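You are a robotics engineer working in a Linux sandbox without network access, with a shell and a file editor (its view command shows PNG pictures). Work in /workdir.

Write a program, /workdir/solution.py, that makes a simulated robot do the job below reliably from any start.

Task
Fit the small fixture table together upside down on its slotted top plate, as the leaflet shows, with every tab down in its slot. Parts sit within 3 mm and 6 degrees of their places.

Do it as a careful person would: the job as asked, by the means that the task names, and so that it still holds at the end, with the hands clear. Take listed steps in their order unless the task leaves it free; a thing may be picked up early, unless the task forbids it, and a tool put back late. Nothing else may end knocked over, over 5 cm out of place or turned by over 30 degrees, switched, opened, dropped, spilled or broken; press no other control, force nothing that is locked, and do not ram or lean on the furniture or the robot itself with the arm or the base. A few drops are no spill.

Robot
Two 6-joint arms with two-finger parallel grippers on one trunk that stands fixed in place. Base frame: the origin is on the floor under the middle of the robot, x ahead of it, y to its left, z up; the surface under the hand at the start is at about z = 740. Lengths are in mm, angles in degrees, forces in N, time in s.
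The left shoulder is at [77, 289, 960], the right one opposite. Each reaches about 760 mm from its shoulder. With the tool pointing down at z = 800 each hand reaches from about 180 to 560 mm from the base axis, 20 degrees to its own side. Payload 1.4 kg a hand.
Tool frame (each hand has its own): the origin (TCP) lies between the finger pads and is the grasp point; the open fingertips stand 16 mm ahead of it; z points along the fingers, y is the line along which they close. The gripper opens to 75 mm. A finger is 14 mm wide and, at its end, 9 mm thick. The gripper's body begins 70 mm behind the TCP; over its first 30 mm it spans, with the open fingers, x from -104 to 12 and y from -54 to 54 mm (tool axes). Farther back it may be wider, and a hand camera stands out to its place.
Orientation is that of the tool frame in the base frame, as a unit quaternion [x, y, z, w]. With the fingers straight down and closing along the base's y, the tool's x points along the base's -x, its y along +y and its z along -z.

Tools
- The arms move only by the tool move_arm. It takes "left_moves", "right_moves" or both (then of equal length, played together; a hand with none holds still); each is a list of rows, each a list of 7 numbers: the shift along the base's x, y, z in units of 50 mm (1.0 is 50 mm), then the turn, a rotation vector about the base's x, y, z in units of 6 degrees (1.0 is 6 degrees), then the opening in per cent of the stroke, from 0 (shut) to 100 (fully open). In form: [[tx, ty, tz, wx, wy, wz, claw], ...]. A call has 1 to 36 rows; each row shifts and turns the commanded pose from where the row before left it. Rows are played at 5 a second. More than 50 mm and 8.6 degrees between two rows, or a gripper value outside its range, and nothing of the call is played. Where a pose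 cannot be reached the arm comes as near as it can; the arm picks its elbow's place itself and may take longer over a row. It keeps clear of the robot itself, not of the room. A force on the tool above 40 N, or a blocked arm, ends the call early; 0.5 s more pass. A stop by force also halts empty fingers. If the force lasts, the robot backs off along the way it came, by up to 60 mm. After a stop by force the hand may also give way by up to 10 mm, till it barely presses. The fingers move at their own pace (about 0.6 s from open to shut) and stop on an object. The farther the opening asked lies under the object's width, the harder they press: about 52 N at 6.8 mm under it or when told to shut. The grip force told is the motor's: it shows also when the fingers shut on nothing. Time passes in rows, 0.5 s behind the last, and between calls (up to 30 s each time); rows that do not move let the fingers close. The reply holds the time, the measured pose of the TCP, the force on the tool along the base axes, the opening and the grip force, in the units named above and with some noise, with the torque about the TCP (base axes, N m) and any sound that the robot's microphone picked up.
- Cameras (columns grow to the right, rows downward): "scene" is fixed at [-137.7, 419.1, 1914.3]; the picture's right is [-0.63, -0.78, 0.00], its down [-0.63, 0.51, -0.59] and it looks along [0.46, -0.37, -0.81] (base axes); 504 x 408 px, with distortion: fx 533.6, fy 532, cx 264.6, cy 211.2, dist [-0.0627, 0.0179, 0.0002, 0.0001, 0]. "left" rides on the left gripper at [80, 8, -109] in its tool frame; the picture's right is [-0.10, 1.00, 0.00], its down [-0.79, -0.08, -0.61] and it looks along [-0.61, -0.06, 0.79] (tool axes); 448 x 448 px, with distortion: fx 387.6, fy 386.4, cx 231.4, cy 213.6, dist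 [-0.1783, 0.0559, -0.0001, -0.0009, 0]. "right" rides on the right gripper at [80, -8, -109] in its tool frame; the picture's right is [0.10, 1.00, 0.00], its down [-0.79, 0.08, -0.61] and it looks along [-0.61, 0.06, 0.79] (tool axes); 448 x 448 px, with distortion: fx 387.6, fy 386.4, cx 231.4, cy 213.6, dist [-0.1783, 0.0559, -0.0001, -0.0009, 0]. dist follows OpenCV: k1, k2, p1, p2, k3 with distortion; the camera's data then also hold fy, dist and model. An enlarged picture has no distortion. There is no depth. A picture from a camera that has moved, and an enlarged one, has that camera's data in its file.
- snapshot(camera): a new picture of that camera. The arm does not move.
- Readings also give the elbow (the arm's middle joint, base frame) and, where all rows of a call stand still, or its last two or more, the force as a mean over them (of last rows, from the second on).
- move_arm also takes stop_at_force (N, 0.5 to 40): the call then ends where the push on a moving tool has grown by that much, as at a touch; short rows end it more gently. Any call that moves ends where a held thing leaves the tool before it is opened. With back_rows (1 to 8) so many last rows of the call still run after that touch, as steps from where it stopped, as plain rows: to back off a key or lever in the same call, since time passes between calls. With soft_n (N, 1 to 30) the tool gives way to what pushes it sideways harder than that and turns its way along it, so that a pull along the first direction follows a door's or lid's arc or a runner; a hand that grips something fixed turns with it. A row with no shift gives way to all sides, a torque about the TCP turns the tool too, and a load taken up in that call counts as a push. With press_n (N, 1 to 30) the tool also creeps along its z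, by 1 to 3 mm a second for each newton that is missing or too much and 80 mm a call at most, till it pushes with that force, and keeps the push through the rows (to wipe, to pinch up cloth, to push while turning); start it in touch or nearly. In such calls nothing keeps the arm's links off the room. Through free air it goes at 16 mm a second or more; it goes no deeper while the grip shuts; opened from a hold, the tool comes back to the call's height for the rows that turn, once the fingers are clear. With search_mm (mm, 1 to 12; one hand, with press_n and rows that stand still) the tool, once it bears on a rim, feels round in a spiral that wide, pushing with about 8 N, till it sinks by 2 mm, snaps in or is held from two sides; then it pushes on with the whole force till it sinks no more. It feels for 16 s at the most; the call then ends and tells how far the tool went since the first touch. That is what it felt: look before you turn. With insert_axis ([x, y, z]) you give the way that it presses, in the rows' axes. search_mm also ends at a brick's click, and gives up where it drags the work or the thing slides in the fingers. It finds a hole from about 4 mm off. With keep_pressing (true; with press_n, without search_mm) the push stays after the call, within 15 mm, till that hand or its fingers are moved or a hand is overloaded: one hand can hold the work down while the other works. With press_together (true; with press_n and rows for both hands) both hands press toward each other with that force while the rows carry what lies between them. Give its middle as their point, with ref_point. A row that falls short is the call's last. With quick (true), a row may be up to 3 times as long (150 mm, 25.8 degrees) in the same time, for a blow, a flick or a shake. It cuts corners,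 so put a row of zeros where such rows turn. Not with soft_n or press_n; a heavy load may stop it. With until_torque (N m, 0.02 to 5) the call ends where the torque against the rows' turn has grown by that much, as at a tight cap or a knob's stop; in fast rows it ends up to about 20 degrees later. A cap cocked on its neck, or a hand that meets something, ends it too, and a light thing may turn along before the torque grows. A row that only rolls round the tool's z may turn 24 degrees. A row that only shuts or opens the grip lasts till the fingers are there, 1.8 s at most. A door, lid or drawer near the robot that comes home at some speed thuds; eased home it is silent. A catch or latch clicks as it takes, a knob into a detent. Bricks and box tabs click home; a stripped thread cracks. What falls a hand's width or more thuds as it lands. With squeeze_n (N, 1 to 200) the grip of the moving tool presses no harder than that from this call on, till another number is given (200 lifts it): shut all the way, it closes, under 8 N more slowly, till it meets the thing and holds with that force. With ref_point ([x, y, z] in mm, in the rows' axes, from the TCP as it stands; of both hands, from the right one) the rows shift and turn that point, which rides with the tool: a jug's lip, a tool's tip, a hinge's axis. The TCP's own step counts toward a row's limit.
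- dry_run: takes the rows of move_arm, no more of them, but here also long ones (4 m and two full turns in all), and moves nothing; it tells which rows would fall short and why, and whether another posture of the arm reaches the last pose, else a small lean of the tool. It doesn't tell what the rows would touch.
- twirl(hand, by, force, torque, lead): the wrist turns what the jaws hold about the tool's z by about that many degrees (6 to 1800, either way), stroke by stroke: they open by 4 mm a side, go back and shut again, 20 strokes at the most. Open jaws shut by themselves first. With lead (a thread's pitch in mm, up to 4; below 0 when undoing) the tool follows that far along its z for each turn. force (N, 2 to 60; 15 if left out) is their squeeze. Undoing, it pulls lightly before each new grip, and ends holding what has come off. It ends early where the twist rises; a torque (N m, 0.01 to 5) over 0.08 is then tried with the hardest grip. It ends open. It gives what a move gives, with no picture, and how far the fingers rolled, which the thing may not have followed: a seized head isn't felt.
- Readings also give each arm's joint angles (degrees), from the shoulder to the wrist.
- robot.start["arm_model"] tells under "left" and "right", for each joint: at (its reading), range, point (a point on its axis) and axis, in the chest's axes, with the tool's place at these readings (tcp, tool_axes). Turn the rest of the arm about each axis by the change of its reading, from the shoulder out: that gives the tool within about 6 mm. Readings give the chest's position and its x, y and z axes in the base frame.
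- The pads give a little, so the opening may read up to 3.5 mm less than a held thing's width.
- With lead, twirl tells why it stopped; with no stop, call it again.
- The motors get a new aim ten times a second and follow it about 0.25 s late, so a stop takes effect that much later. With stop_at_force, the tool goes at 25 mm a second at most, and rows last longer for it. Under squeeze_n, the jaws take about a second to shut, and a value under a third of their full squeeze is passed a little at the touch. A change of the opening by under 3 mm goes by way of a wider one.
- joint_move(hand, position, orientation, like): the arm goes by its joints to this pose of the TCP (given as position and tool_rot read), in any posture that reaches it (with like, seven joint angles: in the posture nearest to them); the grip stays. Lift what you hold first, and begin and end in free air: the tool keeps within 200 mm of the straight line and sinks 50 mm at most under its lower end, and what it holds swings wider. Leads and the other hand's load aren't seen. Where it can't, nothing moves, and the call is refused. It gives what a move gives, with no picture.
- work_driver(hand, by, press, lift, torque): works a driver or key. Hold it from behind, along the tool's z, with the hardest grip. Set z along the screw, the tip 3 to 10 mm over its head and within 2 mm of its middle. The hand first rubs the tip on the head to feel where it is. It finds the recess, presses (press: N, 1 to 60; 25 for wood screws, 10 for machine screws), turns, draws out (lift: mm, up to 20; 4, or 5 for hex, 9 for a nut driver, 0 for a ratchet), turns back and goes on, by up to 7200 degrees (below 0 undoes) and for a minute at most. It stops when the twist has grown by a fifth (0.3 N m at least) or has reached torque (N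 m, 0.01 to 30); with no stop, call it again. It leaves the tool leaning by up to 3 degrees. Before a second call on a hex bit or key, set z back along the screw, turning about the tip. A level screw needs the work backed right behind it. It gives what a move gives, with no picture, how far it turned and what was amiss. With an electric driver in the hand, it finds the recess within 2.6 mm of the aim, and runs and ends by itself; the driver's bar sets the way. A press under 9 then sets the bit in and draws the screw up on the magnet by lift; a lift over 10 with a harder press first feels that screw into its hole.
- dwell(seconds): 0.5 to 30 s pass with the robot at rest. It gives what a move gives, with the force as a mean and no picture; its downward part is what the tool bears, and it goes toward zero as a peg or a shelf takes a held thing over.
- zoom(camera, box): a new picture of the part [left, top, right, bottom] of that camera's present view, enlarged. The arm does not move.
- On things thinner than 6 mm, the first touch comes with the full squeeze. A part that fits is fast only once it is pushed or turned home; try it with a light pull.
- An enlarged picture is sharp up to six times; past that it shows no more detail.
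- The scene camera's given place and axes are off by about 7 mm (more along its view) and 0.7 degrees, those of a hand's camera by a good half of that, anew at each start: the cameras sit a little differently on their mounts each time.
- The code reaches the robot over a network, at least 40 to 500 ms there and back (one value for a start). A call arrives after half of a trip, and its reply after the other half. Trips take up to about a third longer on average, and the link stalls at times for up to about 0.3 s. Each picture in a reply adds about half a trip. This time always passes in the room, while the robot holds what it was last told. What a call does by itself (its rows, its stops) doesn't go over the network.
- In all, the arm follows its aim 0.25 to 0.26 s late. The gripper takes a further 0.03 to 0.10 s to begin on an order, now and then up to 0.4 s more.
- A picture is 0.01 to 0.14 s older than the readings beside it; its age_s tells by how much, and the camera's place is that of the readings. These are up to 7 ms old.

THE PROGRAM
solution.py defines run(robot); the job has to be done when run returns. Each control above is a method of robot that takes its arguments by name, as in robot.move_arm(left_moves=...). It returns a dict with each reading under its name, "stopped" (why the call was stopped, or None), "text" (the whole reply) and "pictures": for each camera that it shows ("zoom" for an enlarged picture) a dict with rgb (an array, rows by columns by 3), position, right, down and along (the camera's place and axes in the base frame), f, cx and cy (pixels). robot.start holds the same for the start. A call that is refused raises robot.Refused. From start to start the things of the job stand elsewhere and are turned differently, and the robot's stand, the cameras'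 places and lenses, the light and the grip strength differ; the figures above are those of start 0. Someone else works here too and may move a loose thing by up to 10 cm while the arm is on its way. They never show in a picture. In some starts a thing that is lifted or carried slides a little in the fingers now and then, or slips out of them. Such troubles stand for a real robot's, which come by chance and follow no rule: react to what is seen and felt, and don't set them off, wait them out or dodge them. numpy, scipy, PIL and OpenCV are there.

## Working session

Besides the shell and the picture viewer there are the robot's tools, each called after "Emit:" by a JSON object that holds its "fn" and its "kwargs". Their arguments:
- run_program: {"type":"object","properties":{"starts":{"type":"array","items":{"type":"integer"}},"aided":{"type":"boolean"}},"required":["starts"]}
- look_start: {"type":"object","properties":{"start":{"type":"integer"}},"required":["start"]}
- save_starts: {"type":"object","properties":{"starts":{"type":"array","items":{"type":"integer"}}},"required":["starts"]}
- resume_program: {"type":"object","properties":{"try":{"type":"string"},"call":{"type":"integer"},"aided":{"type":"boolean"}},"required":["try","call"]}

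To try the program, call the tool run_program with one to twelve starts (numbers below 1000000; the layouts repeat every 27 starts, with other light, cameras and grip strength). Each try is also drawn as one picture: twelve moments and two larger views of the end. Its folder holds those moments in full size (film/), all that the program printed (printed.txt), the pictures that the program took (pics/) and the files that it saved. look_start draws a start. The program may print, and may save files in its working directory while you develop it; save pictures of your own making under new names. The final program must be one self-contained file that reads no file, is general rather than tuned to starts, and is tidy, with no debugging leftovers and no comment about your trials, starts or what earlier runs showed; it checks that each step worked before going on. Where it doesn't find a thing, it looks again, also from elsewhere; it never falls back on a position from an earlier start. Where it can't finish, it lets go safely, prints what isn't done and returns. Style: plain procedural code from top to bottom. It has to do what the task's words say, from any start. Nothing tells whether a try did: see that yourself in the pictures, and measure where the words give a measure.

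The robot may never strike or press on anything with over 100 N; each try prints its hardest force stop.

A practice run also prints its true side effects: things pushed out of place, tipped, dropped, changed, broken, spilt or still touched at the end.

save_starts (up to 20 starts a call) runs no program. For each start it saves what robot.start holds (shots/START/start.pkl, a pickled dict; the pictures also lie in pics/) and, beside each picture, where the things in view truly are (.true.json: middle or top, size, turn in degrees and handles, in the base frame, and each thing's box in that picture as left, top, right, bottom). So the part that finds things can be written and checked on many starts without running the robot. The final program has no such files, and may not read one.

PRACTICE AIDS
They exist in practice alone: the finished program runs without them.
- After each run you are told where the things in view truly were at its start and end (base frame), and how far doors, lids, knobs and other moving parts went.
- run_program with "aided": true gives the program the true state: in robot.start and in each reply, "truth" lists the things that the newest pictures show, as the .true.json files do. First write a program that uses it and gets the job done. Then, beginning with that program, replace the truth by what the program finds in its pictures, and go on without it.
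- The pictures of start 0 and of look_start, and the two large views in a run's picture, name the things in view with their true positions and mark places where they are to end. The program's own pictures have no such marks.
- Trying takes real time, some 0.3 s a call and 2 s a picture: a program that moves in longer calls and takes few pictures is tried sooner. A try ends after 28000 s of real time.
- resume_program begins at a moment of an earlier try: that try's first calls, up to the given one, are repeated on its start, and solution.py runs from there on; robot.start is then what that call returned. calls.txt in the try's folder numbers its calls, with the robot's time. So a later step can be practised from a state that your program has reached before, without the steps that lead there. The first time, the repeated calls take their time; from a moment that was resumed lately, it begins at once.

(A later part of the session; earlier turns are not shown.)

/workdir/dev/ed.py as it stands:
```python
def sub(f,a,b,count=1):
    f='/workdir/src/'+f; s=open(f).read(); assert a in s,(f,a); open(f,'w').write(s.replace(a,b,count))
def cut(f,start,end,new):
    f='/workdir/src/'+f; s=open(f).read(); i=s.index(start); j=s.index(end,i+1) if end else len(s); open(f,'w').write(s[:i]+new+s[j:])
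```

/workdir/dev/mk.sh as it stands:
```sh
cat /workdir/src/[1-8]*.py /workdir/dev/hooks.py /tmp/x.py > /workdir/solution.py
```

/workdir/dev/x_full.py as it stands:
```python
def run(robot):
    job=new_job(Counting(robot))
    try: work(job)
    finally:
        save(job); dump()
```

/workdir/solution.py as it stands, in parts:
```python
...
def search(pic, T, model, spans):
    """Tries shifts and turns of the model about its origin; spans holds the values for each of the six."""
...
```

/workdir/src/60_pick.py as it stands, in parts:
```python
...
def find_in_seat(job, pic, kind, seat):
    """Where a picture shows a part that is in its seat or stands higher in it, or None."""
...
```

```bash
cd /workdir; cat src/50_plan.py src/60_pick.py
```

```text
# ---------------------------------------------------------------- planning
def seats_of(kind):
    """Where the parts of a kind belong, in the plate's frame."""
    if kind == "leg":
        return [shift(x, y, LEG_HIGH) for x in (-CELL_X, CELL_X) for y in (-CELL_Y, CELL_Y)]
    return [shift(x, y, BODY, yaw) for x, y, yaw in SHEETS[kind]["places"]]


def free_seats(job, kind):
    taken = [part["seat"] for part in job["fitted"] + job["loose"] if part["seat"] is not None]
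    return [seat for seat in seats_of(kind) if all(np.linalg.norm(seat[:3, 3] - other[:3, 3]) > 1 for other in taken)]


def fitted_boxes(job):
    return [box_of(part["kind"], job["plate"] @ part["seat"]) for part in job["fitted"]]


def loose_boxes(job, but=None):
    return [box_of(part["kind"], part["pose"]) for part in job["loose"] if part is not but]


def grip_pose(kind, grip):
    """The tool in the frame of a part, set off so that the slanted pads lie evenly over the place to hold."""
    tilt, back = grip
    if kind == "leg":
        return tool_pose(0.35 * tilt - 8, 0, -18, 0, tilt)
    return tool_pose(min(0.6 * tilt - 14, 3) - back, 0, -6.5, 0, tilt)


def width_of(kind):
    return LEG if kind == "leg" else THICK


def stance(job, arm, part, pose, grip, margin):
    """The best way for an arm to hold a part at a pose with this grip: its cost, the pose turned so
    that the hand faces along its x, and the loose legs that are in the way. margin is reach to spare."""
    kind, best = part["kind"], (np.inf, None, [])
    others = [other for other in job["loose"] if other is not part]
    fixed = fitted_boxes(job) + [box_of(other["kind"], other["pose"]) for other in others if other["kind"] != "leg"]
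    for yaw in range(0, 360, 90 if kind == "leg" else 180):
        A = pose @ shift(0, 0, 0, yaw)
        roll = abs((yaw_of(A) - bearing(arm, A[:3, 3]) + 180) % 360 - 180)
        beyond = shift(*carry(shift(0, 0, 0, bearing(arm, A[:3, 3])), [margin, 0, 50]))
        room = slack(arm, joints_for(arm, beyond @ A @ grip_pose(kind, grip))) if roll < 125 else -1
        if room < 0:
            continue
        hand = carry(A @ grip_pose(kind, grip), hand_points(width_of(kind) + 20))
        bulk = hand[np.linalg.norm(hand - A[:3, 3], axis=1) > 60]
        if gap(hand, fixed) < 2 or gap(bulk, fixed) < 7 or bulk[:, 2].min() < BENCH + 28:
            continue
        hand = np.vstack([hand, carry(A, part_points(kind))])
        gaps = [(gap(hand, [box_of("leg", leg["pose"])]), leg) for leg in others if leg["kind"] == "leg"]
        cost = 1.5 * max(0, 12 - room) + roll / 30 + sum(14 if d < job["berth"] else np.clip(20 - d, 0, 13) for d, _ in gaps)
        cost += 30 * (kind == "leg" and grip[0] > 36 and not off_plate(job, A))  # the camera would look over the plate
        if cost < best[0]:
            best = (cost, A, [leg for d, leg in gaps if d < job["berth"]])
    return best


def stances(job, part, pose, margin):
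    grips = LONG_GRIPS if part["kind"].startswith("long") else GRIPS
    return {(i, grip): stance(job, arm, part, pose, grip, margin) for i, arm in enumerate(job["arms"]) for grip in grips}


def best_move(job, part, takes, puts):
    """The best way to bring a part from one pose to another in one grip, from the stances at both."""
    costs = {(i, (tilt, back)): takes[i, (tilt, back)][0] + puts[i, (tilt, back)][0]
             + 0.3 * abs(tilt - 20) + 1.5 * max(0, tilt - 36) + back / 5
             + 6 * job["failed"].count((part["kind"], HANDS[i], (tilt, back))) for i, (tilt, back) in takes}
    i, grip = key = min(costs, key=costs.get)
    return dict(cost=costs[key], part=part, arm=job["arms"][i], grip=grip, source=takes[key][1], goal=puts[key][1],
                blockers=takes[key][2] + puts[key][2], seat=None, onward=False)


def resting_places(job, part):
    """Where a part could be set down: a sheet in an empty groove, a leg on the bare bench, clear of the work."""
    if part["kind"] != "leg":
        return [pose for pose in job["grooves"]
                if all(np.abs(carry(inv(pose), other["pose"][:3, 3])[1]) > 15 for other in job["loose"] if other["kind"] != "leg")]
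    boxes = loose_boxes(job, part) + [(job["plate"], np.array(PLATE) / 2)]
    spots = [spot for spot in job["bare"] if gap([(*spot, BENCH + 20)], boxes) > 48]
    return [shift(*spot, BENCH + LEG_HIGH, 0) for spot in spots if np.linalg.norm(spot - part["pose"][:2, 3]) > 30]


def relay(job, part, takes, puts):
    """The first half of the best way to bring a part to a seat by way of another seat or a resting place."""
    places = [(pose, None) for pose in resting_places(job, part)]
    if part["kind"] != "leg":
        places += [(job["plate"] @ seat, seat) for seat in free_seats(job, part["kind"])]
    places.sort(key=lambda place: max(np.linalg.norm(place[0][:2, 3] - arm["points"][0][:2]) for arm in job["arms"]))
    best = dict(cost=np.inf)
    for pose, seat in places[:8]:
        there = stances(job, part, pose, 3 if seat is None else 10)
        first, second = best_move(job, part, takes, there), best_move(job, part, there, puts)
        if first["cost"] + second["cost"] + 22 < best["cost"]:
            best = dict(first, cost=first["cost"] + second["cost"] + 22, seat=seat, onward=True)
    return best


def clear_away(job, leg, move):
    """A move that takes a leg out of the way of the hand and the part in another move."""
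    takes, plate = stances(job, leg, leg["pose"], 0), job["plate"][:3, 3]
    hand = carry(grip_pose(move["part"]["kind"], move["grip"]), hand_points(WIDE_OPEN)[::5])
    swept = np.vstack([carry(move[end], hand) for end in ("source", "goal")])
    places = [pose for pose in resting_places(job, leg) if gap(swept, [box_of("leg", pose)]) > 35]
    racks = [box_of(part["kind"], part["pose"]) for part in job["loose"] if part["kind"] != "leg"]
    places.sort(key=lambda pose: np.linalg.norm(pose[:3, 3] - leg["pose"][:3, 3]) / 4
                - min(gap([pose[:3, 3]], racks + [(job["plate"], np.array(PLATE) / 2)]), 130))
    moves = [best_move(job, leg, takes, stances(job, leg, pose, 3)) for pose in places[:10]]
    return min(moves, key=lambda option: option["cost"], default=dict(cost=np.inf))


def plan_move(job, kind):
    """What to move next so that a part of this kind gets into its seat, or None."""
    parts, seats = [part for part in job["loose"] if part["kind"] == kind], free_seats(job, kind)
    takes = [stances(job, part, part["pose"], 0) for part in parts]
    puts = [stances(job, parts[0], job["plate"] @ seat, 3 if kind == "cross rib" else 10) for seat in seats]
    moves = [[dict(best_move(job, part, take, put), seat=seat) for seat, put in zip(seats, puts)] for part, take in zip(parts, takes)]
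    costs = np.minimum([[move["cost"] for move in row] for row in moves], 100)
    if kind == "leg":  # far cells first, and for them first the legs that stand behind the plate
        behind = np.array([part["pose"][0, 3] > job["plate"][0, 3] + 40 for part in parts])
        far = np.array([(job["plate"] @ seat)[0, 3] > job["plate"][0, 3] for seat in seats])
        pairs = sorted(zip(*linear_sum_assignment(costs + 25 * np.outer(behind, ~far))),
                       key=lambda pair: (not far[pair[1]], not behind[pair[0]], -costs[pair]))
    else:
        pairs = sorted(zip(*linear_sum_assignment(costs)), key=lambda pair: (parts[pair[0]]["seat"] is None, -costs[pair]))
    for i, j in pairs:
        move = moves[i][j]
        if move["cost"] > 24 and not parts[i]["onward"]:
            move = min(move, relay(job, parts[i], takes[i], puts[j]), key=lambda option: option["cost"])
        for _ in range(3):
            if move["cost"] < np.inf and move["blockers"]:
                move = clear_away(job, move["blockers"][0], move)
        if move["cost"] < np.inf and not move["blockers"]:
            return move
    return None


def next_move(job, kind):
    """The next move for a kind of part; the hand passes loose legs more closely only if it has to."""
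    if all(part["kind"] != kind for part in job["loose"]):
        raise Mishap(f"no {kind} is to be seen")
    for job["berth"] in (11, 5, 1):
        move = plan_move(job, kind)
        if move:
            return move
    raise Mishap(f"no way was found to bring a {kind} to its seat")


# ---------------------------------------------------------------- taking and letting go
def face(pose, like, kind):
    """The pose of a part, turned by its symmetry to head as nearly as it can like another."""
    part = 90 if kind == "leg" else 180
    return pose @ shift(0, 0, 0, part * round((yaw_of(like) - yaw_of(pose)) / part))


def go_to_view(job, arm, kind, pose, headings=(0,)):
    """Brings the open hand to where its camera sees the whole top of a part at this pose."""
    back, up = (35, 75) if kind == "leg" else (SHEETS[kind]["length"] / 2 - 12, 95)
    pose = level(pose, pose[2, 3])
    for farther, tilt in ((0, 10), (30, 16), (65, 22), (100, 28), (-20, 3), (-45, 0)):
        views = [pose @ shift(0, 0, 0, heading) @ tool_pose(-back - farther, 0, up, 0, tilt) for heading in headings]
        T = max(views, key=lambda view: slack(arm, joints_for(arm, view)))
        if at_ease(arm, T):
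            return travel(job, arm, T, WIDE_OPEN)
    T = within_reach(arm, pose @ tool_pose(-back, 0, up, 0, 18))
    if T is None:
        raise Mishap(f"the {arm['side']} arm can't get a view of a {kind}")
    return travel(job, arm, T, WIDE_OPEN)


def find_in_seat(job, pic, kind, seat):
    """Where a picture shows a part that is in its seat or stands higher in it, or None."""
    T, model = job["plate"] @ seat, top_model(kind)
    model = model[unblocked(carry(T @ shift(0, 0, 2), model[:, :3]), pic["camera"][:3, 3], fitted_boxes(job))]
    spread = [0.6, 0.6, 6, 0.3, 0.3, 0.3] if kind == "leg" else [0.3, 0.3, 6, 0.2, 4, 0.1]
    for heights, pitches in (([0], [0]), (span(6, 1) + 6, span(4, 1)), (span(12, 1) + 24, span(2, 1))):
        prior = inv(pic["camera"]) @ T @ shift(0, 0, np.mean(heights))
        prior = search(pic, prior, model, [[0], [0], heights - np.mean(heights), [0], [0] if kind == "leg" else pitches, [0]])
        seen, share, count, _ = refine(pic, prior, model, prior, spread, (2, 2, 2))
        NOTE(job, "seat", pic, seen, model, "%.2f %d" % (share, count), twist(inv(T) @ pic["camera"] @ seen))
        if share > 0.6 and count > 15:
            return pic["camera"] @ seen
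    return None


def find_loose(job, pic, part, expected):
    """Where a close picture shows a part that is expected on the bench or in a rack, or None."""
    kind, others = part["kind"], loose_boxes(job, part) + fitted_boxes(job)
    if kind == "leg":
        fits = [fit_top(pic, kind, expected @ shift(0, 0, 0, yaw), 8, others) for yaw in (-12, 0, 12)]
        fit, share = max(fits, key=lambda fit: fit[1])
        poses = [level(fit, BENCH + LEG_HIGH)] if share > 0.7 else find_legs([pic])
        pose = next((T for T in poses if np.linalg.norm(T[:3, 3] - expected[:3, 3]) < 15), None)
    else:
        pose = place_sheet(pic, kind, expected, others)
    if pose is None:
        return None
    fit, share = fit_top(pic, kind, pose, 3, others)
    NOTE(job, "inspect", pic, inv(pic["camera"]) @ (fit if share > 0.5 else pose), top_model(kind), kind, "%.2f" % share, twist(inv(expected) @ face(pose, expected, kind)), twist(inv(pose) @ (fit if share > 0.5 else pose)))
    return fit if share > 0.5 else pose


def inspect(job, arm, part, expected):
    """Looks at a loose part from close by, if need be from several sides, and notes its pose."""
    kind, seat = part["kind"], part["seat"]
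    for headings in ((0,), (-15, 15)) if seat is None else ((-25, 25), (-10, 10), (-45, 45)):
        go_to_view(job, arm, kind, expected, headings)
        pic = look(job, arm)
        if seat is None:
            pose = find_loose(job, pic, part, expected)
        else:
            pose = find_in_seat(job, pic, kind, seat) if see_plate(job, arm, pic) else None
        if pose is not None:
            part["pose"] = face(pose, expected, kind)
            return
    strike_off(job, part)
    job["missed"].append(expected[:3, 3])
    raise Mishap(f"a {kind} is not where it was")


def strike_off(job, part):
    job["loose"] = [other for other in job["loose"] if other is not part]


def held_model(kind):
    """The edges by which a part is seen in the hand."""
    if kind != "leg":
        end = -SHEETS[kind]["length"] / 2
        return np.vstack([top_model(kind, 3)] + [line((end, s * THICK / 2, -30), (end, s * THICK / 2, -5), (0, -s, 0), 1) for s in (-1, 1)])
    edge, low = LEG / 2, -LEG_HIGH
    return np.vstack([top_model(kind), line((-edge, -12, low), (-edge, 12, low), (0, 0, -1), 2)])


def see_held(job, arm, pic, least):
    """Corrects where the held part sits before the camera, if a picture shows this share of its edges."""
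    held, model = arm["held"], held_model(arm["held"]["kind"])
    pic = dict(pic, hidden=np.arange(448)[:, None] + np.zeros(448) > 345)
    if held["kind"] == "leg":
        spans, spread = [span(1, 0.5), span(1, 0.5), span(12, 0.5), [0], [0], [0]], [0.7, 0.7, 5, 0.2, 0.3, 0.3]
    else:
        spans, spread = [[0], span(1.5, 0.25), [0], [0], [0], span(0.5, 0.25)], [0.1, 0.7, 0.1, 0.1, 0.1, 0.2]
    prior = held["taken"]
    seen, share, count, _ = refine(pic, search(pic, prior, model, spans), model, prior, spread, (3, 2, 2))
    NOTE(job, "held", pic, seen, model, "%.2f %d" % (share, count), twist(inv(prior) @ seen))
    if share > least:
        held["seen"] = seen


def holds(job, arm, kind):
    return width_of(kind) - 4 < opening_now(job, arm) < width_of(kind) + 2.5


def pick(job, arm, move):
    """Takes the part of a move in the hand; it has just been seen."""
    part = move["part"]
    kind, grip = part["kind"], grip_pose(part["kind"], move["grip"])
    T = part["pose"] @ grip
    travel(job, arm, shift(0, 0, 44 if kind == "leg" else 32) @ T, width_of(kind) + 20)
    if kind == "leg" and part["seat"] is None:
        pic = look(job, arm)
        fit, share = fit_top(pic, kind, part["pose"], 3)
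        NOTE(job, "there", pic, inv(pic["camera"]) @ (part["pose"] if fit is None else fit), top_model(kind), "%.2f" % share, None if fit is None else twist(inv(part["pose"]) @ fit))
        if fit is not None and share < 0.3:
            raise Mishap("a leg is no longer under the hand")
    steer(job, arm, [(aim_for(arm, shift(0, 0, 30) @ T), 2), (aim_for(arm, shift(0, 0, 2) @ T), 4)], rest=1)
    NOTE(job, "above", None, None, None, step_between(T, where(job, arm)))
    if np.abs(step_between(T, where(job, arm))[:3]).max() > 6:
        settle(job, arm, shift(0, 0, 2) @ T)
        steer(job, arm, [(aim_for(arm, shift(0, 0, 2) @ T), 2)], rest=2)
        NOTE(job, "above2", None, None, None, step_between(T, where(job, arm)))
    if np.abs(step_between(T, where(job, arm))[:3]).max() > 9:
        raise Mishap(f"the fingers did not get down over a {kind}")
    settle(job, arm, shift(0, 0, 2) @ T)
    steer(job, arm, [(aim_for(arm, T), 1)])
    set_claw(job, arm, 0.0)
    if not holds(job, arm, kind):
        raise Mishap(f"the fingers closed on no {kind}")
    pic = look(job, arm)
    off = twist(grip @ inv(pic["camera"] @ inv(true_mount(arm))) @ part["pose"])
    NOTE(job, "grasp", None, None, None, off, opening_now(job, arm))
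    seen = inv(grip @ true_mount(arm)) @ turn(off * [1, 0, 1, 0, 1, 0])
    arm["held"] = dict(kind=kind, move=move, taken=seen, seen=seen)
    see_held(job, arm, pic, 0.4)
    strike_off(job, part)


def let_go(job, arm):
    """Takes the load off the joints, opens the fingers a little and lifts the hand clear."""
    arm["held"], q = None, joints_now(job, arm)
    steer(job, arm, [(q, 2)])
    if arm["opening"] == 0:
        set_claw(job, arm, min(opening_now(job, arm) + 12.5, WIDE_OPEN))
    way = [joints_for(arm, shift(0, 0, height) @ true_pose(arm, q)) for height in (12, 26, 40, 52)]
    steer(job, arm, [(q, 2) for q in way if slack(arm, q) > -3])
```

```bash
cd /workdir; cat src/70_fit.py src/80_run.py
```

```text
# ---------------------------------------------------------------- fitting
# A held part is steered by its foot, the middle of its lower edge, relative to where the foot is to end:
# along x, across y, up z, and the turns about these: lean, pitch and yaw.
HOME, FREE = (0, 0, 0, 0, 0, 0), (0, 0, 0)


def foot_of(kind):
    return shift(0, 0, -LEG_HIGH if kind == "leg" else -BODY - TAB)


def tool_for(arm, goal, offset):
    """The tool's pose for this offset of the held part, with less of its turns where the reach ends."""
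    foot = foot_of(arm["held"]["kind"])
    for share in (1, 0.7, 0.4, 0):
        T = goal @ foot @ turn(np.repeat([1, share], 3) * offset) @ inv(foot) @ inv(in_hand(arm))
        if slack(arm, joints_for(arm, T)) > -2:
            break
    return T


def offset_of(kind, pose, goal):
    return twist(inv(goal @ foot_of(kind)) @ pose @ foot_of(kind))


def offset_now(job, arm, goal):
    return offset_of(arm["held"]["kind"], where(job, arm) @ in_hand(arm), goal)


def feel(job, arm, goal, *steps, on=0.0):
    """Moves the held part's foot by steps of (offset, push along x, y, z and, if any, torque about z, rows).

    The push acts on a point this far along the foot. Returns the offset at which the foot has come to rest."""
    at = carry(foot_of(arm["held"]["kind"]), (on, 0, 0))
    steer(job, arm, [(aim_for(arm, tool_for(arm, goal, offset), force=goal[:3, :3] @ push[:3], at=at,
                              torque=(0, 0, sum(push[3:]))), rows) for offset, push, rows in steps])
    NOTE(job, "  feel", None, None, None, np.array(steps[-1][0], float), "->", offset_now(job, arm, goal))
    if not holds(job, arm, arm["held"]["kind"]):
        raise Mishap(f"a {arm['held']['kind']} has slipped out of the fingers")
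    return offset_now(job, arm, goal)


def hover(job, arm, goal, offset):
    """Brings the held part to rest at an offset in free air, and takes out what the arm lags."""
    feel(job, arm, goal, (offset, FREE, 3), (offset, FREE, 1))
    settle(job, arm, tool_for(arm, goal, offset))


def wiggle(job, arm, goal, at, strength, lean=1.0):
    """Presses the held part down while pushing it to all sides in turn; at is where it rests."""
    steps = []
    for i in range(12):
        c, s, slow = np.cos(np.pi * i / 3), np.sin(np.pi * i / 3), np.sin(np.pi * i / 6)
        offset = (0, 0, max(at[2] - 4 - i, 0), lean * np.cos(np.pi * i / 6), lean * slow * 0.6, 0)
        steps.append((offset, (strength * c, strength * s, -1.5 - strength, 0.08 * strength * slow), 1))
    return feel(job, arm, goal, *steps, (steps[-1][0][:3] + (0, 0, 0), (0, 0, -2 - strength), 2))


def height_of(kind, at):
    """How far the higher tab, or the foot, of a part at this offset is from being all the way down."""
    return at[2] + (0 if kind == "leg" else SHEETS[kind]["tab_at"]) * abs(np.sin(np.radians(at[4])))


def slide_in(job, arm, goal, attempt, rim=TAB):
    """Lands a sheet on the corner of a tab, on a rim this high, and drags it till that tab drops in and then the other.

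    Returns how far the sheet has sunk below the rim."""
    kind, slots = arm["held"]["kind"], rim == TAB
    sheet, end = SHEETS[kind], (1, -1, -1, 1)[attempt % 4]
    pitch, corner = end * (3.2 if kind.startswith("long") else 3.8), end * (sheet["tab_at"] + sheet["tab"] / 2)
    raised = corner * np.sin(np.radians(pitch))
    x, up = -slots * end * (5 if kind == "short apron" and attempt % 2 == 0 else 7), np.eye(6)[2]
    if slots and kind.endswith("apron"):  # the ends of the ribs guide it
        way = np.sign(goal[:2, 1] @ (goal[:2, 3] - job["plate"][:2, 3]))
        start, side = np.array([x, 0, rim + raised, -2.5 * way, pitch, 0]), -1.5 * way
        feel(job, arm, goal, (start + [0, 7 * way, 13, 0, 0, 0], FREE, 5))
        at = landed = feel(job, arm, goal, (start + 11 * up, (0, side, 0), 4), (start, (0, side, 0), 3),
                           (start, (0, side, -4), 3), on=corner / 2)
        side = 0.8 * way if attempt % 3 == 2 else side
    else:
        way = np.sign(goal[:2, 1] @ (goal[:2, 3] - arm["points"][0][:2])) * (-1) ** attempt
        start, side = np.array([x, -(5 if slots else 7) * way, rim + raised, -3 * way, pitch, 0]), 0.8 * way
        feel(job, arm, goal, (start + 10 * up, FREE, 5))
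        landed = feel(job, arm, goal, (start + 10 * up, FREE, 1), (start, FREE, 3), (start, (0, 0, -3), 3), on=corner)
        at = feel(job, arm, goal, ((x, 2 * way, landed[2], start[3], pitch, 0), (0, 2.2 * way, -4), 12), on=corner)
    if slots and at[2] < 26 and abs(at[1]) < 7:
        at = feel(job, arm, goal, ((2 * end, 0, at[2] - 1, start[3], pitch, 0), (3.6 * end, side, -4), 12), on=0.7 * corner)
    if at[2] > rim + 20 or abs(at[1]) > (7 if slots else 11):
        return 0.0
    y = 0 if slots else at[1] - 2 * way
    at = feel(job, arm, goal, ((0, y, at[2] - 2, 0, 0.3 * pitch, 0), (0, 0, -4), 3))
    for push in (-2 * way, 2 * way):
        if height_of(kind, at) > 2 or push == -2 * way:
            flat = (0, y, at[2] - 2, 0, 0, 0)
            at = feel(job, arm, goal, (flat, (0, 0, -4), 2), (flat, (0, push, -4), 5), on=-0.8 * corner)
    at = feel(job, arm, goal, ((0, y, at[2] - 2 if slots else 0, 0, 0, 0), (0, 0, -5), 4))
    if slots and height_of(kind, at) > 2.5 and abs(at[1]) < 4:
        at = wiggle(job, arm, goal, at, 2.6, 1.5)
    return landed[2] - raised - at[2]


def is_caught(job, arm, goal):
    """Whether a sheet that rests on the plate withstands a tug to and fro, as it does with its tabs in the slots."""
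    x, y, z = offset_now(job, arm, goal)[:3]
    ends = [feel(job, arm, goal, ((x + 8 * way, y, z - 2, 0, 0, 0), (2.4 * way, 0, -2), 6))[0] for way in (1, -1)]
    feel(job, arm, goal, ((x, y, z - 2, 0, 0, 0), (0, 0, -3), 3))
    NOTE(job, "  TUG", None, None, None, "%.1f" % (ends[0] - ends[1]), "z %.1f" % z)
    return ends[0] - ends[1] < 8


def scrape(job, arm, goal, at, strength):
    """Drags a part that rests on an edge lightly across to one side and the other, till it drops."""
    height, first = at[2], -1 if at[1] > 0 else 1
    for way in (first, -first):
        at = feel(job, arm, goal, ((0, 2 * way, height - 2, 0, 0, 0), (0, strength * way, -1.5), 7))
        if at[2] < height - 2.5:
            break
    return at


def sink(job, arm, goal, at):
    """Works a part that has found its way in as far down as it goes."""
    kind, strength = arm["held"]["kind"], 1.5
    for _ in range(9):
        if height_of(kind, at) < strength or strength > 3.6:
            break
        before, at = at, wiggle(job, arm, goal, at, strength)
        if at[2] > before[2] - 3:
            strength += 0.5
        if kind == "cross rib" and abs(at[2] - BODY / 2) < 3.5:
            at = scrape(job, arm, goal, at, strength)
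    feel(job, arm, goal, (HOME, (0, 0, -5), 3))


def drop_into_notches(job, arm, goal):
    """Lowers a cross rib into the notches of the long ribs and on into its slots."""
    hover(job, arm, goal, (0, 0, BODY + 9, 0, 0, 0))
    at = feel(job, arm, goal, ((0, 0, BODY + 6, 0, 0, 0), FREE, 1), ((0, 0, BODY - 6, 0, 0, 0), (0, 0, -2.5), 6))
    sink(job, arm, goal, at)


def drop_into_cell(job, arm, goal, attempt):
    """Dips one corner of a leg into its cell, pushes it into a corner of the cell and stands it up."""
    x, y = np.sign(carry(inv(goal), job["plate"][:3, 3])[:2]) * (-1 if attempt % 3 < 2 else 1)
    start = np.array([-3.5 * x, -3.5 * y, BODY + 10, -4 * y, 4 * x, 0])
    hover(job, arm, goal, start + [0, 0, 2, 0, 0, 0])
    feel(job, arm, goal, (start, FREE, 1), (start - [0, 0, 11, 0, 0, 0], (0, 0, -2.5), 5))
    corner = np.array([2 * x, 2 * y, BODY - 3, -4 * y, 4 * x, 0])
    feel(job, arm, goal, (corner, (1.2 * x, 1.2 * y, -3), 7))
    sink(job, arm, goal, feel(job, arm, goal, (corner * [0.5, 0.5, 0.8, 0, 0, 0], (x, y, -3), 5)))


def sight_seat(job, arm, T):
    """Finds the plate from the tool pose T, or from farther back and looking more steeply if too little of it shows."""
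    back = shift(0, 0, 0, yaw_of(T @ in_hand(arm)))[:3, 0]
    points = np.vstack([hand_points(LEG), carry(in_hand(arm), part_points(arm["held"]["kind"]))])
    for distance, height, nod in ((0, 0, 0), (50, 0, 0), (90, 15, 0), (40, 60, 20), (120, 60, 0), (160, 70, 0)):
        view = shift(*(-distance * back + [0, 0, height])) @ T @ turn([0, 0, 0, 0, nod, 0])
        clear = gap(carry(view, points), fitted_boxes(job) + loose_boxes(job)) > 10
        if distance == 0 or clear and slack(arm, joints_for(arm, view)) > 0:
            travel(job, arm, view)
            pic = look(job, arm)
            see_held(job, arm, pic, 0.5 if arm["held"]["kind"] == "leg" else 0.7)
            if see_plate(job, arm, pic):
                break
    else:
        forget_sights(job)
        raise Mishap("the plate is not where it was")
    if distance:
        travel(job, arm, T)


def see_seat(job, arm, seat, like):
    """Looks at the plate and the held part. Returns the seat's pose, and the part's offset from it."""
    pic, held = look(job, arm), arm["held"]
    see_plate(job, arm, pic)
    see_held(job, arm, pic, 0.5 if held["kind"] == "leg" else 0.7)
    goal = face(job["plate"] @ seat, like, held["kind"])
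    NOTE(job, "  SEEN", None, None, None, offset_of(held["kind"], pic["camera"] @ held["seen"], goal))
    return goal, offset_of(held["kind"], pic["camera"] @ held["seen"], goal)


def may_let_go(job, arm, goal, at, attempt):
    """Whether the held part, seen at this offset, is so far in its seat that it stands by itself."""
    kind = arm["held"]["kind"]
    height = height_of(kind, at)
    if kind in ("leg", "cross rib"):
        return height < 13 and np.abs(at[:2]).max() < 9
    if abs(at[0]) > 8 or abs(at[1]) > 4.5 or height - at[2] > 1.5 + attempt / 3:
        return False
    return height < 18 and is_caught(job, arm, goal)  # it may have slid in the fingers


def lift_out(job, arm, goal, above):
    at = offset_now(job, arm, goal) * [1, 1, 1, 0, 0, 0]
    feel(job, arm, goal, (at, FREE, 2), (at + [0, 0, 12, 0, 0, 0], FREE, 3), (above, FREE, 5), (above, FREE, 1))


def fit_in(job, arm, seat, goal):
    """Brings the held part into a seat of the plate; goal is that seat as the hand is to face it."""
    kind = arm["held"]["kind"]
    outside = 6 * np.sign(goal[:2, 1] @ (goal[:2, 3] - job["plate"][:2, 3])) * kind.endswith("apron")
    above = (0, outside, BODY + 20, 0, 0, 0)
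    sight_seat(job, arm, tool_for(arm, goal, above))
    for attempt in range(8):
        goal = face(job["plate"] @ seat, goal, kind)
        if kind == "leg":
            drop_into_cell(job, arm, goal, attempt)
        elif kind == "cross rib":
            drop_into_notches(job, arm, goal)
        else:
            slide_in(job, arm, goal, attempt)
        goal, at = see_seat(job, arm, seat, goal)
        if may_let_go(job, arm, goal, at, attempt):
            return
        lift_out(job, arm, goal, above)
        see_seat(job, arm, seat, goal)
    raise Mishap(f"a {kind} does not go into its seat")


def set_down(job, arm, goal):
    """Stands the held part on the bench or in a groove of a rack."""
    kind, above = arm["held"]["kind"], (0, 0, 36, 0, 0, 0)
    if kind == "leg":
        travel(job, arm, tool_for(arm, goal, (0, 0, 20, 0, 0, 0)))
        feel(job, arm, goal, ((0, 0, 12, 0, 0, 0), FREE, 2), (HOME, (0, 0, -2.5), 5))
        return
    travel(job, arm, tool_for(arm, goal, above))
    for attempt in range(4):
        if slide_in(job, arm, goal, attempt, GROOVE) > GROOVE / 2:
            return
        lift_out(job, arm, goal, above)
    job["grooves"] = [groove for groove in job["grooves"] if abs(carry(inv(groove), goal[:3, 3])[1]) > 15]
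    raise Mishap(f"a {kind} does not go into a groove")


# ---------------------------------------------------------------- the job
def deliver(job, arm, seat, goal):
    """Brings the held part into a seat, or without one to a resting place, and lets go."""
    move = arm["held"]["move"]
    if seat is None:
        set_down(job, arm, goal)
    else:
        fit_in(job, arm, seat, goal)
    job["loose"].append(dict(move["part"], pose=level(where(job, arm) @ in_hand(arm), goal[2, 3]), seat=seat,
                             onward=move["onward"], side=arm["side"]))
    let_go(job, arm)


def carry_out(job, move):
    arm, job["move"] = move["arm"], move
    NOTE(job, "MOVE", None, None, None, move["part"]["kind"], arm["side"], move["grip"], move["source"][:2, 3], move["goal"][:2, 3], "seat" * (move["seat"] is not None), "onward" * move["onward"])
    take_turn(job, arm)
    inspect(job, arm, move["part"], move["source"])
    pick(job, arm, move)
    deliver(job, arm, move["seat"], move["goal"])
    job["move"] = None


def is_down(job, part, pose):
    kind = part["kind"]
    return pose is not None and height_of(kind, offset_of(kind, pose, face(job["plate"] @ part["seat"], pose, kind))) < 2.5


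def check_seat(job, part):
    """Looks whether a part that stands in its seat is all the way down, and fits it anew if it isn't."""
    arm, kind, seat = job["arms"][HANDS.index(part["side"])], part["kind"], part["seat"]
    take_turn(job, arm)
    inspect(job, arm, part, face(job["plate"] @ seat, part["pose"], kind))
    if is_down(job, part, part["pose"]):
        strike_off(job, part)
        job["fitted"].append(part)
        return
    move = best_move(job, part, stances(job, part, part["pose"], 0), stances(job, part, job["plate"] @ seat, 0))
    if move["cost"] == np.inf or move["blockers"]:
        raise Mishap(f"a {kind} stands high in its seat and can't be gripped")
    carry_out(job, dict(move, seat=seat))


def missing(job):
    """The kinds of the parts that are still to be fitted, in their order."""
    fitted = [part["kind"] for part in job["fitted"]]
    return [kind for kind in KINDS for _ in range(len(seats_of(kind)) - fitted.count(kind))]


def check_all(job):
    """Looks over the whole table; parts that aren't seen to be down count as loose again."""
    doubtful = list(job["fitted"])
    for arm, heading in itertools.product(sorted(job["arms"], key=lambda arm: arm["parked"]), (0, -35, 35)):
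        middle = job["plate"][:3, 3]
        T = within_reach(arm, shift(*middle[:2], 0, bearing(arm, middle) + heading) @ tool_pose(-70, 0, 955, 0, 5))
        if doubtful and T is not None:
            take_turn(job, arm)
            travel(job, arm, T, WIDE_OPEN)
            pic = look(job, arm)
            if see_plate(job, arm, pic):
                doubtful = [part for part in doubtful if not is_down(job, part, find_in_seat(job, pic, part["kind"], part["seat"]))]
                NOTE(job, "CHECK", None, None, None, len(doubtful))
    job["fitted"] = [part for part in job["fitted"] if all(part is not other for other in doubtful)]
    job["loose"] += doubtful


def put_back(job, arm):
    """Stands the held part on a resting place: a leg where it came from, if that is one, else on the handiest."""
    move = arm["held"]["move"]
    part, goal = move["part"], move["part"]["pose"]
    if part["kind"] != "leg" or part["seat"] is not None:
        places = sorted(resting_places(job, part), key=lambda pose: np.linalg.norm(pose[:3, 3] - goal[:3, 3]))
        options = [stance(job, arm, part, pose, move["grip"], 0) for pose in places[:12]]
        goal = min([option for option in options if not option[2]], key=lambda option: option[0], default=[0, None])[1]
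    arm["held"]["move"] = dict(move, onward=False)
    if goal is None:
        deliver(job, arm, move["seat"], move["goal"])
    else:
        deliver(job, arm, None, goal)


def recover(job):
    """Gets the hands empty after a mishap, and notes what has to be looked for or done in another way."""
    move, job["move"], job["stale"] = job["move"], None, True
    for arm in job["arms"]:
        if arm["held"] and not holds(job, arm, arm["held"]["kind"]):
            move, job["stale"] = arm["held"]["move"], False
            away = [np.linalg.norm(where(job, arm)[:2, 3] - move[end][:2, 3]) for end in ("source", "goal")]
            fallen = dict(pose=move["goal"], seat=move["seat"], onward=move["onward"], side=arm["side"])
            job["loose"].append(dict(move["part"], **fallen) if away[1] < away[0] else move["part"])
            arm["held"] = None
    if move and job["stale"]:
        job["failed"].append((move["part"]["kind"], move["arm"]["side"], move["grip"]))
    for arm in job["arms"]:
        if arm["held"]:
            put_back(job, arm)
        elif not arm["parked"]:
            let_go(job, arm)


def take_step(job):
    """Does the next thing that the job needs."""
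    if job["stale"]:
        survey(job)
        job["stale"] = False
    kind = missing(job)[0]
    standing = [part for part in job["loose"] if part["kind"] == kind and part["seat"] is not None and not part["onward"]]
    if standing:
        check_seat(job, standing[0])
    else:
        carry_out(job, next_move(job, kind))


def withdraw(job):
    """Lowers what a hand still holds till it rests, lets go, and takes both hands away."""
    for arm in sorted(job["arms"], key=lambda arm: not arm["held"]):
        if arm["held"] and holds(job, arm, arm["held"]["kind"]):
            T = where(job, arm)
            for drop in range(10, int((T @ in_hand(arm) @ foot_of(arm["held"]["kind"]))[2, 3] - BENCH) + 20, 10):
                steer(job, arm, [(aim_for(arm, shift(0, 0, -drop) @ T), 3)])
                if where(job, arm)[2, 3] > T[2, 3] - drop + 15:
                    break
        if arm["opening"] == 0:
            let_go(job, arm)
        park(job, arm)


def new_job(robot):
    return dict(robot=robot, reply=robot.start, arms=[make_arm(robot.start, side) for side in HANDS], plate=None,
                loose=[], fitted=[], grooves=[], bare=[], missed=[], failed=[], berth=11, move=None, stale=True)


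def work(job):
    setbacks, troubled, checked = [], False, False
    for _ in range(90):
        try:
            if troubled:
                recover(job)
                troubled = False
            if setbacks.count(len(job["fitted"])) > 4:
                break
            if missing(job):
                take_step(job)
            elif not checked:
                check_all(job)
                checked = True
            else:
                break
        except (Mishap, job["robot"].Refused) as mishap:
            print(f"{job['reply']['t']:.0f} s: {mishap}")
            NOTE(job, "MISHAP", None, None, None, mishap)
            setbacks, troubled = setbacks + [len(job["fitted"])], True
            if setbacks.count(len(job["fitted"])) > 7:
                break
    try:
        withdraw(job)
    except (Mishap, job["robot"].Refused) as mishap:
        print(f"The hands could not be taken away: {mishap}")
    print("Not fitted: " + ", ".join(missing(job)) if missing(job) else "The table is put together.")
```

```bash
cd /workdir; ls runs | grep -E '^0(30|32|39)' | tr '\n' ' '; echo; cat dev/summ.py; cat dev/plan_test.py | head -60; grep -c onward runs/03[029]*/log.txt | grep -v ':0'
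```

```text
030_start12 030_start13 030_start22 030_start6 030_start7 030_start8 032_start1 032_start11 032_start14 032_start15 032_start17 032_start21 032_start23 032_start24 032_start25 032_start26 039_start108 039_start110 039_start111 039_start113 039_start117 039_start118 039_start124 039_start128 039_start130 039_start134 039_start14 039_start15 
import re,glob,sys,numpy as np
T={'long rib':52.45,'long apron':52.45,'short apron':24.05,'cross rib':57.35,'leg':0}
full=len(sys.argv)>2
for f in sorted(glob.glob(sys.argv[1]+'/log.txt')):
    moves=[];chk=[]
    for l in open(f):
        if 'MOVE' in l:
            m=re.search(r'MOVE\s+(.*?) (left|right) \((\d+), ([\d.]+)\)',l); moves.append(dict(k=m[1],tag=m[2][0].upper()+m[3]+'o'*(m[4]!='0.0')+'*'*('seat' not in l or 'onward' in l),z=[],t=l.split()[0],x=[]))
        elif 'SEEN' in l:
            v=np.array(re.findall(r'\[([^\]]*)\]',l)[0].split(),float); moves[-1]['z'].append(v[2]+T[moves[-1]['k']]*abs(np.sin(np.radians(v[4]))))
        elif 'MISHAP' in l and moves: moves[-1]['x'].append('!'+('slip' if 'left the tool' in l else l.split('MISHAP')[1].strip()))
        elif 'SLID' in l: moves[-1]['x'].append('SLID')
        elif 'CHECK' in l: chk.append(l.split()[-1])
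    out=[]
    for m in moves:
        z=m['z'][::2]
        if len(z)>1 or m['x'] or full: out.append('%s %s@%s %s %s'%(m['k'],m['tag'],m['t'],','.join('%.1f'%a for a in z),' '.join(m['x'])))
    print(f.split('/')[1],len(moves),'moves; check',','.join(chk),*['\n    '+o for o in out])
exec(open('/workdir/dev/ld.py').read())
LAY=pickle.load(open('/workdir/dev/layouts.pkl','rb'))
def leaflet(n):
    for f in glob.glob(f'/workdir/shots/{n}/pics/*.true.json'):
        for t in json.load(open(f))['things']:
            if t['name']=='leaflet' and abs(t['centre'][1]-LAY[n]['P'][1])<250: return t
def leaf_boxes(t):
    T=shift(t['centre'][0],t['centre'][1],740,t['yaw']+90)
    return [(T@shift(0,0,z+11),np.array([96.5*(1-z/265),210,11])) for z in range(0,265,22)]
def make(n):
    s=start_of(n); px,py=LAY[n]['P']
    tr=[('long rib',15,201),('long rib',15,247),('long apron',15,293),('long apron',15,339)]+[('cross rib',55,-185-40*i) for i in range(4)]+[('short apron',55,-345),('short apron',55,-385)]
    loose=[dict(kind=k,pose=shift(px+x,py+y,787)) for k,x,y in tr]+[dict(kind='leg',pose=shift(x,y,830,w)) for x,y,w in LAY[n]['legs']]
    for k in range(4-len(LAY[n]['legs'])): loose.append(dict(kind='leg',pose=shift(px-120+50*k,py-450-60*k,830,20)))
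    for p in loose: p.update(seat=None,onward=False)
    bare=np.array([(x,y) for x in range(int(px)-160,int(px)+150,25) for y in range(-520,500,25)],float)
    return dict(arms=[make_arm(s,h) for h in HANDS],plate=shift(px,py,746),loose=loose,fitted=[],failed=[],berth=11,lying=[],grooves=[p['pose'] for p in loose[:10]],bare=bare)
if __name__=='__main__':
  for n in map(int,sys.argv[1:]):
    job=make(n); lf=leaflet(n); out=[]; t0=time.time(); worst=99
    try:
      for kind in list(SHEETS)+['leg']:
        k=0
        while any(p['kind']==kind for p in job['loose']):
            m=next_move(job,kind); p=m['part']; k+=1
            if k>12: raise Mishap('loop')
            if lf: worst=min([worst]+[gap(carry(m[e]@grip_pose(p['kind'],m['grip']),hand_points(50)),leaf_boxes(lf)) for e in('source','goal')])
            tag=m['arm']['side'][0].upper()+str(m['grip'][0])+'o'*(m['grip'][1]>0)+'(%d)'%m['cost']
            if m['seat'] is None or m['onward']: p.update(pose=m['goal'],seat=m['seat'],onward=m['onward']); out.append('*%s%s>%d,%d'%(p['kind'][:1],tag,*m['goal'][:2,3]))
            else: job['loose']=[o for o in job['loose'] if o is not p]; job['fitted'].append(dict(p,seat=m['seat'])); out.append(tag)
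        out.append('|')
    except Mishap as e: out.append('FAIL '+str(e))
    print(n,LAY[n]['P'],' '.join(out),'leaf %d'%worst,'%ds'%(time.time()-t0),flush=True)
runs/030_start12/log.txt:1
runs/030_start13/log.txt:1
runs/030_start22/log.txt:1
runs/030_start6/log.txt:1
runs/030_start7/log.txt:1
runs/030_start8/log.txt:1
runs/032_start1/log.txt:1
runs/032_start15/log.txt:1
runs/032_start26/log.txt:3
runs/039_start108/log.txt:1
runs/039_start111/log.txt:3
runs/039_start117/log.txt:2
runs/039_start118/log.txt:1
runs/039_start128/log.txt:1
runs/039_start130/log.txt:2
runs/039_start134/log.txt:2
runs/039_start14/log.txt:1
runs/039_start15/log.txt:1
```

```bash
cd /workdir; python3 - <<'E'
import glob,re,numpy as np
a=[];b=[]
for f in glob.glob('runs/03[029]*/log.txt'):
    L=open(f).read().split('\n')
    for i,l in enumerate(L):
        m=re.search(r' seat #(\d+) ([\d.]+) (\d+)',l)
        if m:
            n=sum(' seat #%s '%m[1] in x for x in L)
            (a if n<=3 else b).append(float(m[2]))
print(np.histogram(a,np.arange(0.3,1.06,0.05))[0]); print(np.histogram(b,np.arange(0.3,1.06,0.05))[0])
E
cp dev/x_full.py /tmp/x.py; sh dev/mk.sh; python3 -c "import ast;ast.parse(open('solution.py').read())"
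```

```text
[  1   2   2   0   0   2   0   0   0   2   0   4  11 154 216]
[  1   0   1   1   4   5  10   6   3   4   5  10  24 120 141]
```

```bash
cd /workdir; python3 - <<'E'
exec(open('dev/ed.py').read())
sub('src/60_pick.py','def find_in_seat(job, pic, kind, seat):','def find_in_seat(job, pic, kind, seat, least=0.6):')
sub('src/60_pick.py','if share > 0.6 and count > 15:','if share > least and count > 15:')
sub('src/60_pick.py','pose = find_in_seat(job, pic, kind, seat) if see_plate','pose = find_in_seat(job, pic, kind, seat, 0.7) if see_plate')
E
cp dev/x_full.py /tmp/x.py; sh dev/mk.sh; python3 -c "import ast;ast.parse(open('solution.py').read())"; grep -n "least" solution.py | head
```

```text
6:from scipy.optimize import least_squares, linear_sum_assignment
503:def peaks(score, least, apart):
505:    tops = (score > least) & (score == cv2.dilate(score, np.ones(apart, np.uint8)))
699:    """The least distance from the points to the boxes."""
759:    """Takes the joints' aim through the keys: joint angles, each with the least number of rows to spend on it."""
916:    x = least_squares(misses, first, method="lm", max_nfev=200).x
1027:    for reach, turned, least in ((5, 0, 45), (20, 6, 70)):
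1028:        if len(model) < least:
1033:        NOTE(job, "plate" + "?" * (not (share > 0.6 and count > least and doubt[:3].max() < 1.1)), pic, seen, model, "%.2f %d" % (share, count), twist(inv(prior) @ seen), doubt[:3])
1034:        if share > 0.6 and count > least and doubt[:3].max() < 1.1:Traceback (most recent call last):
  File "<stdin>", line 2, in <module>
  File "<string>", line 2, in sub
FileNotFoundError: [Errno 2] No such file or directory: '/workdir/src/src/60_pick.py'
```

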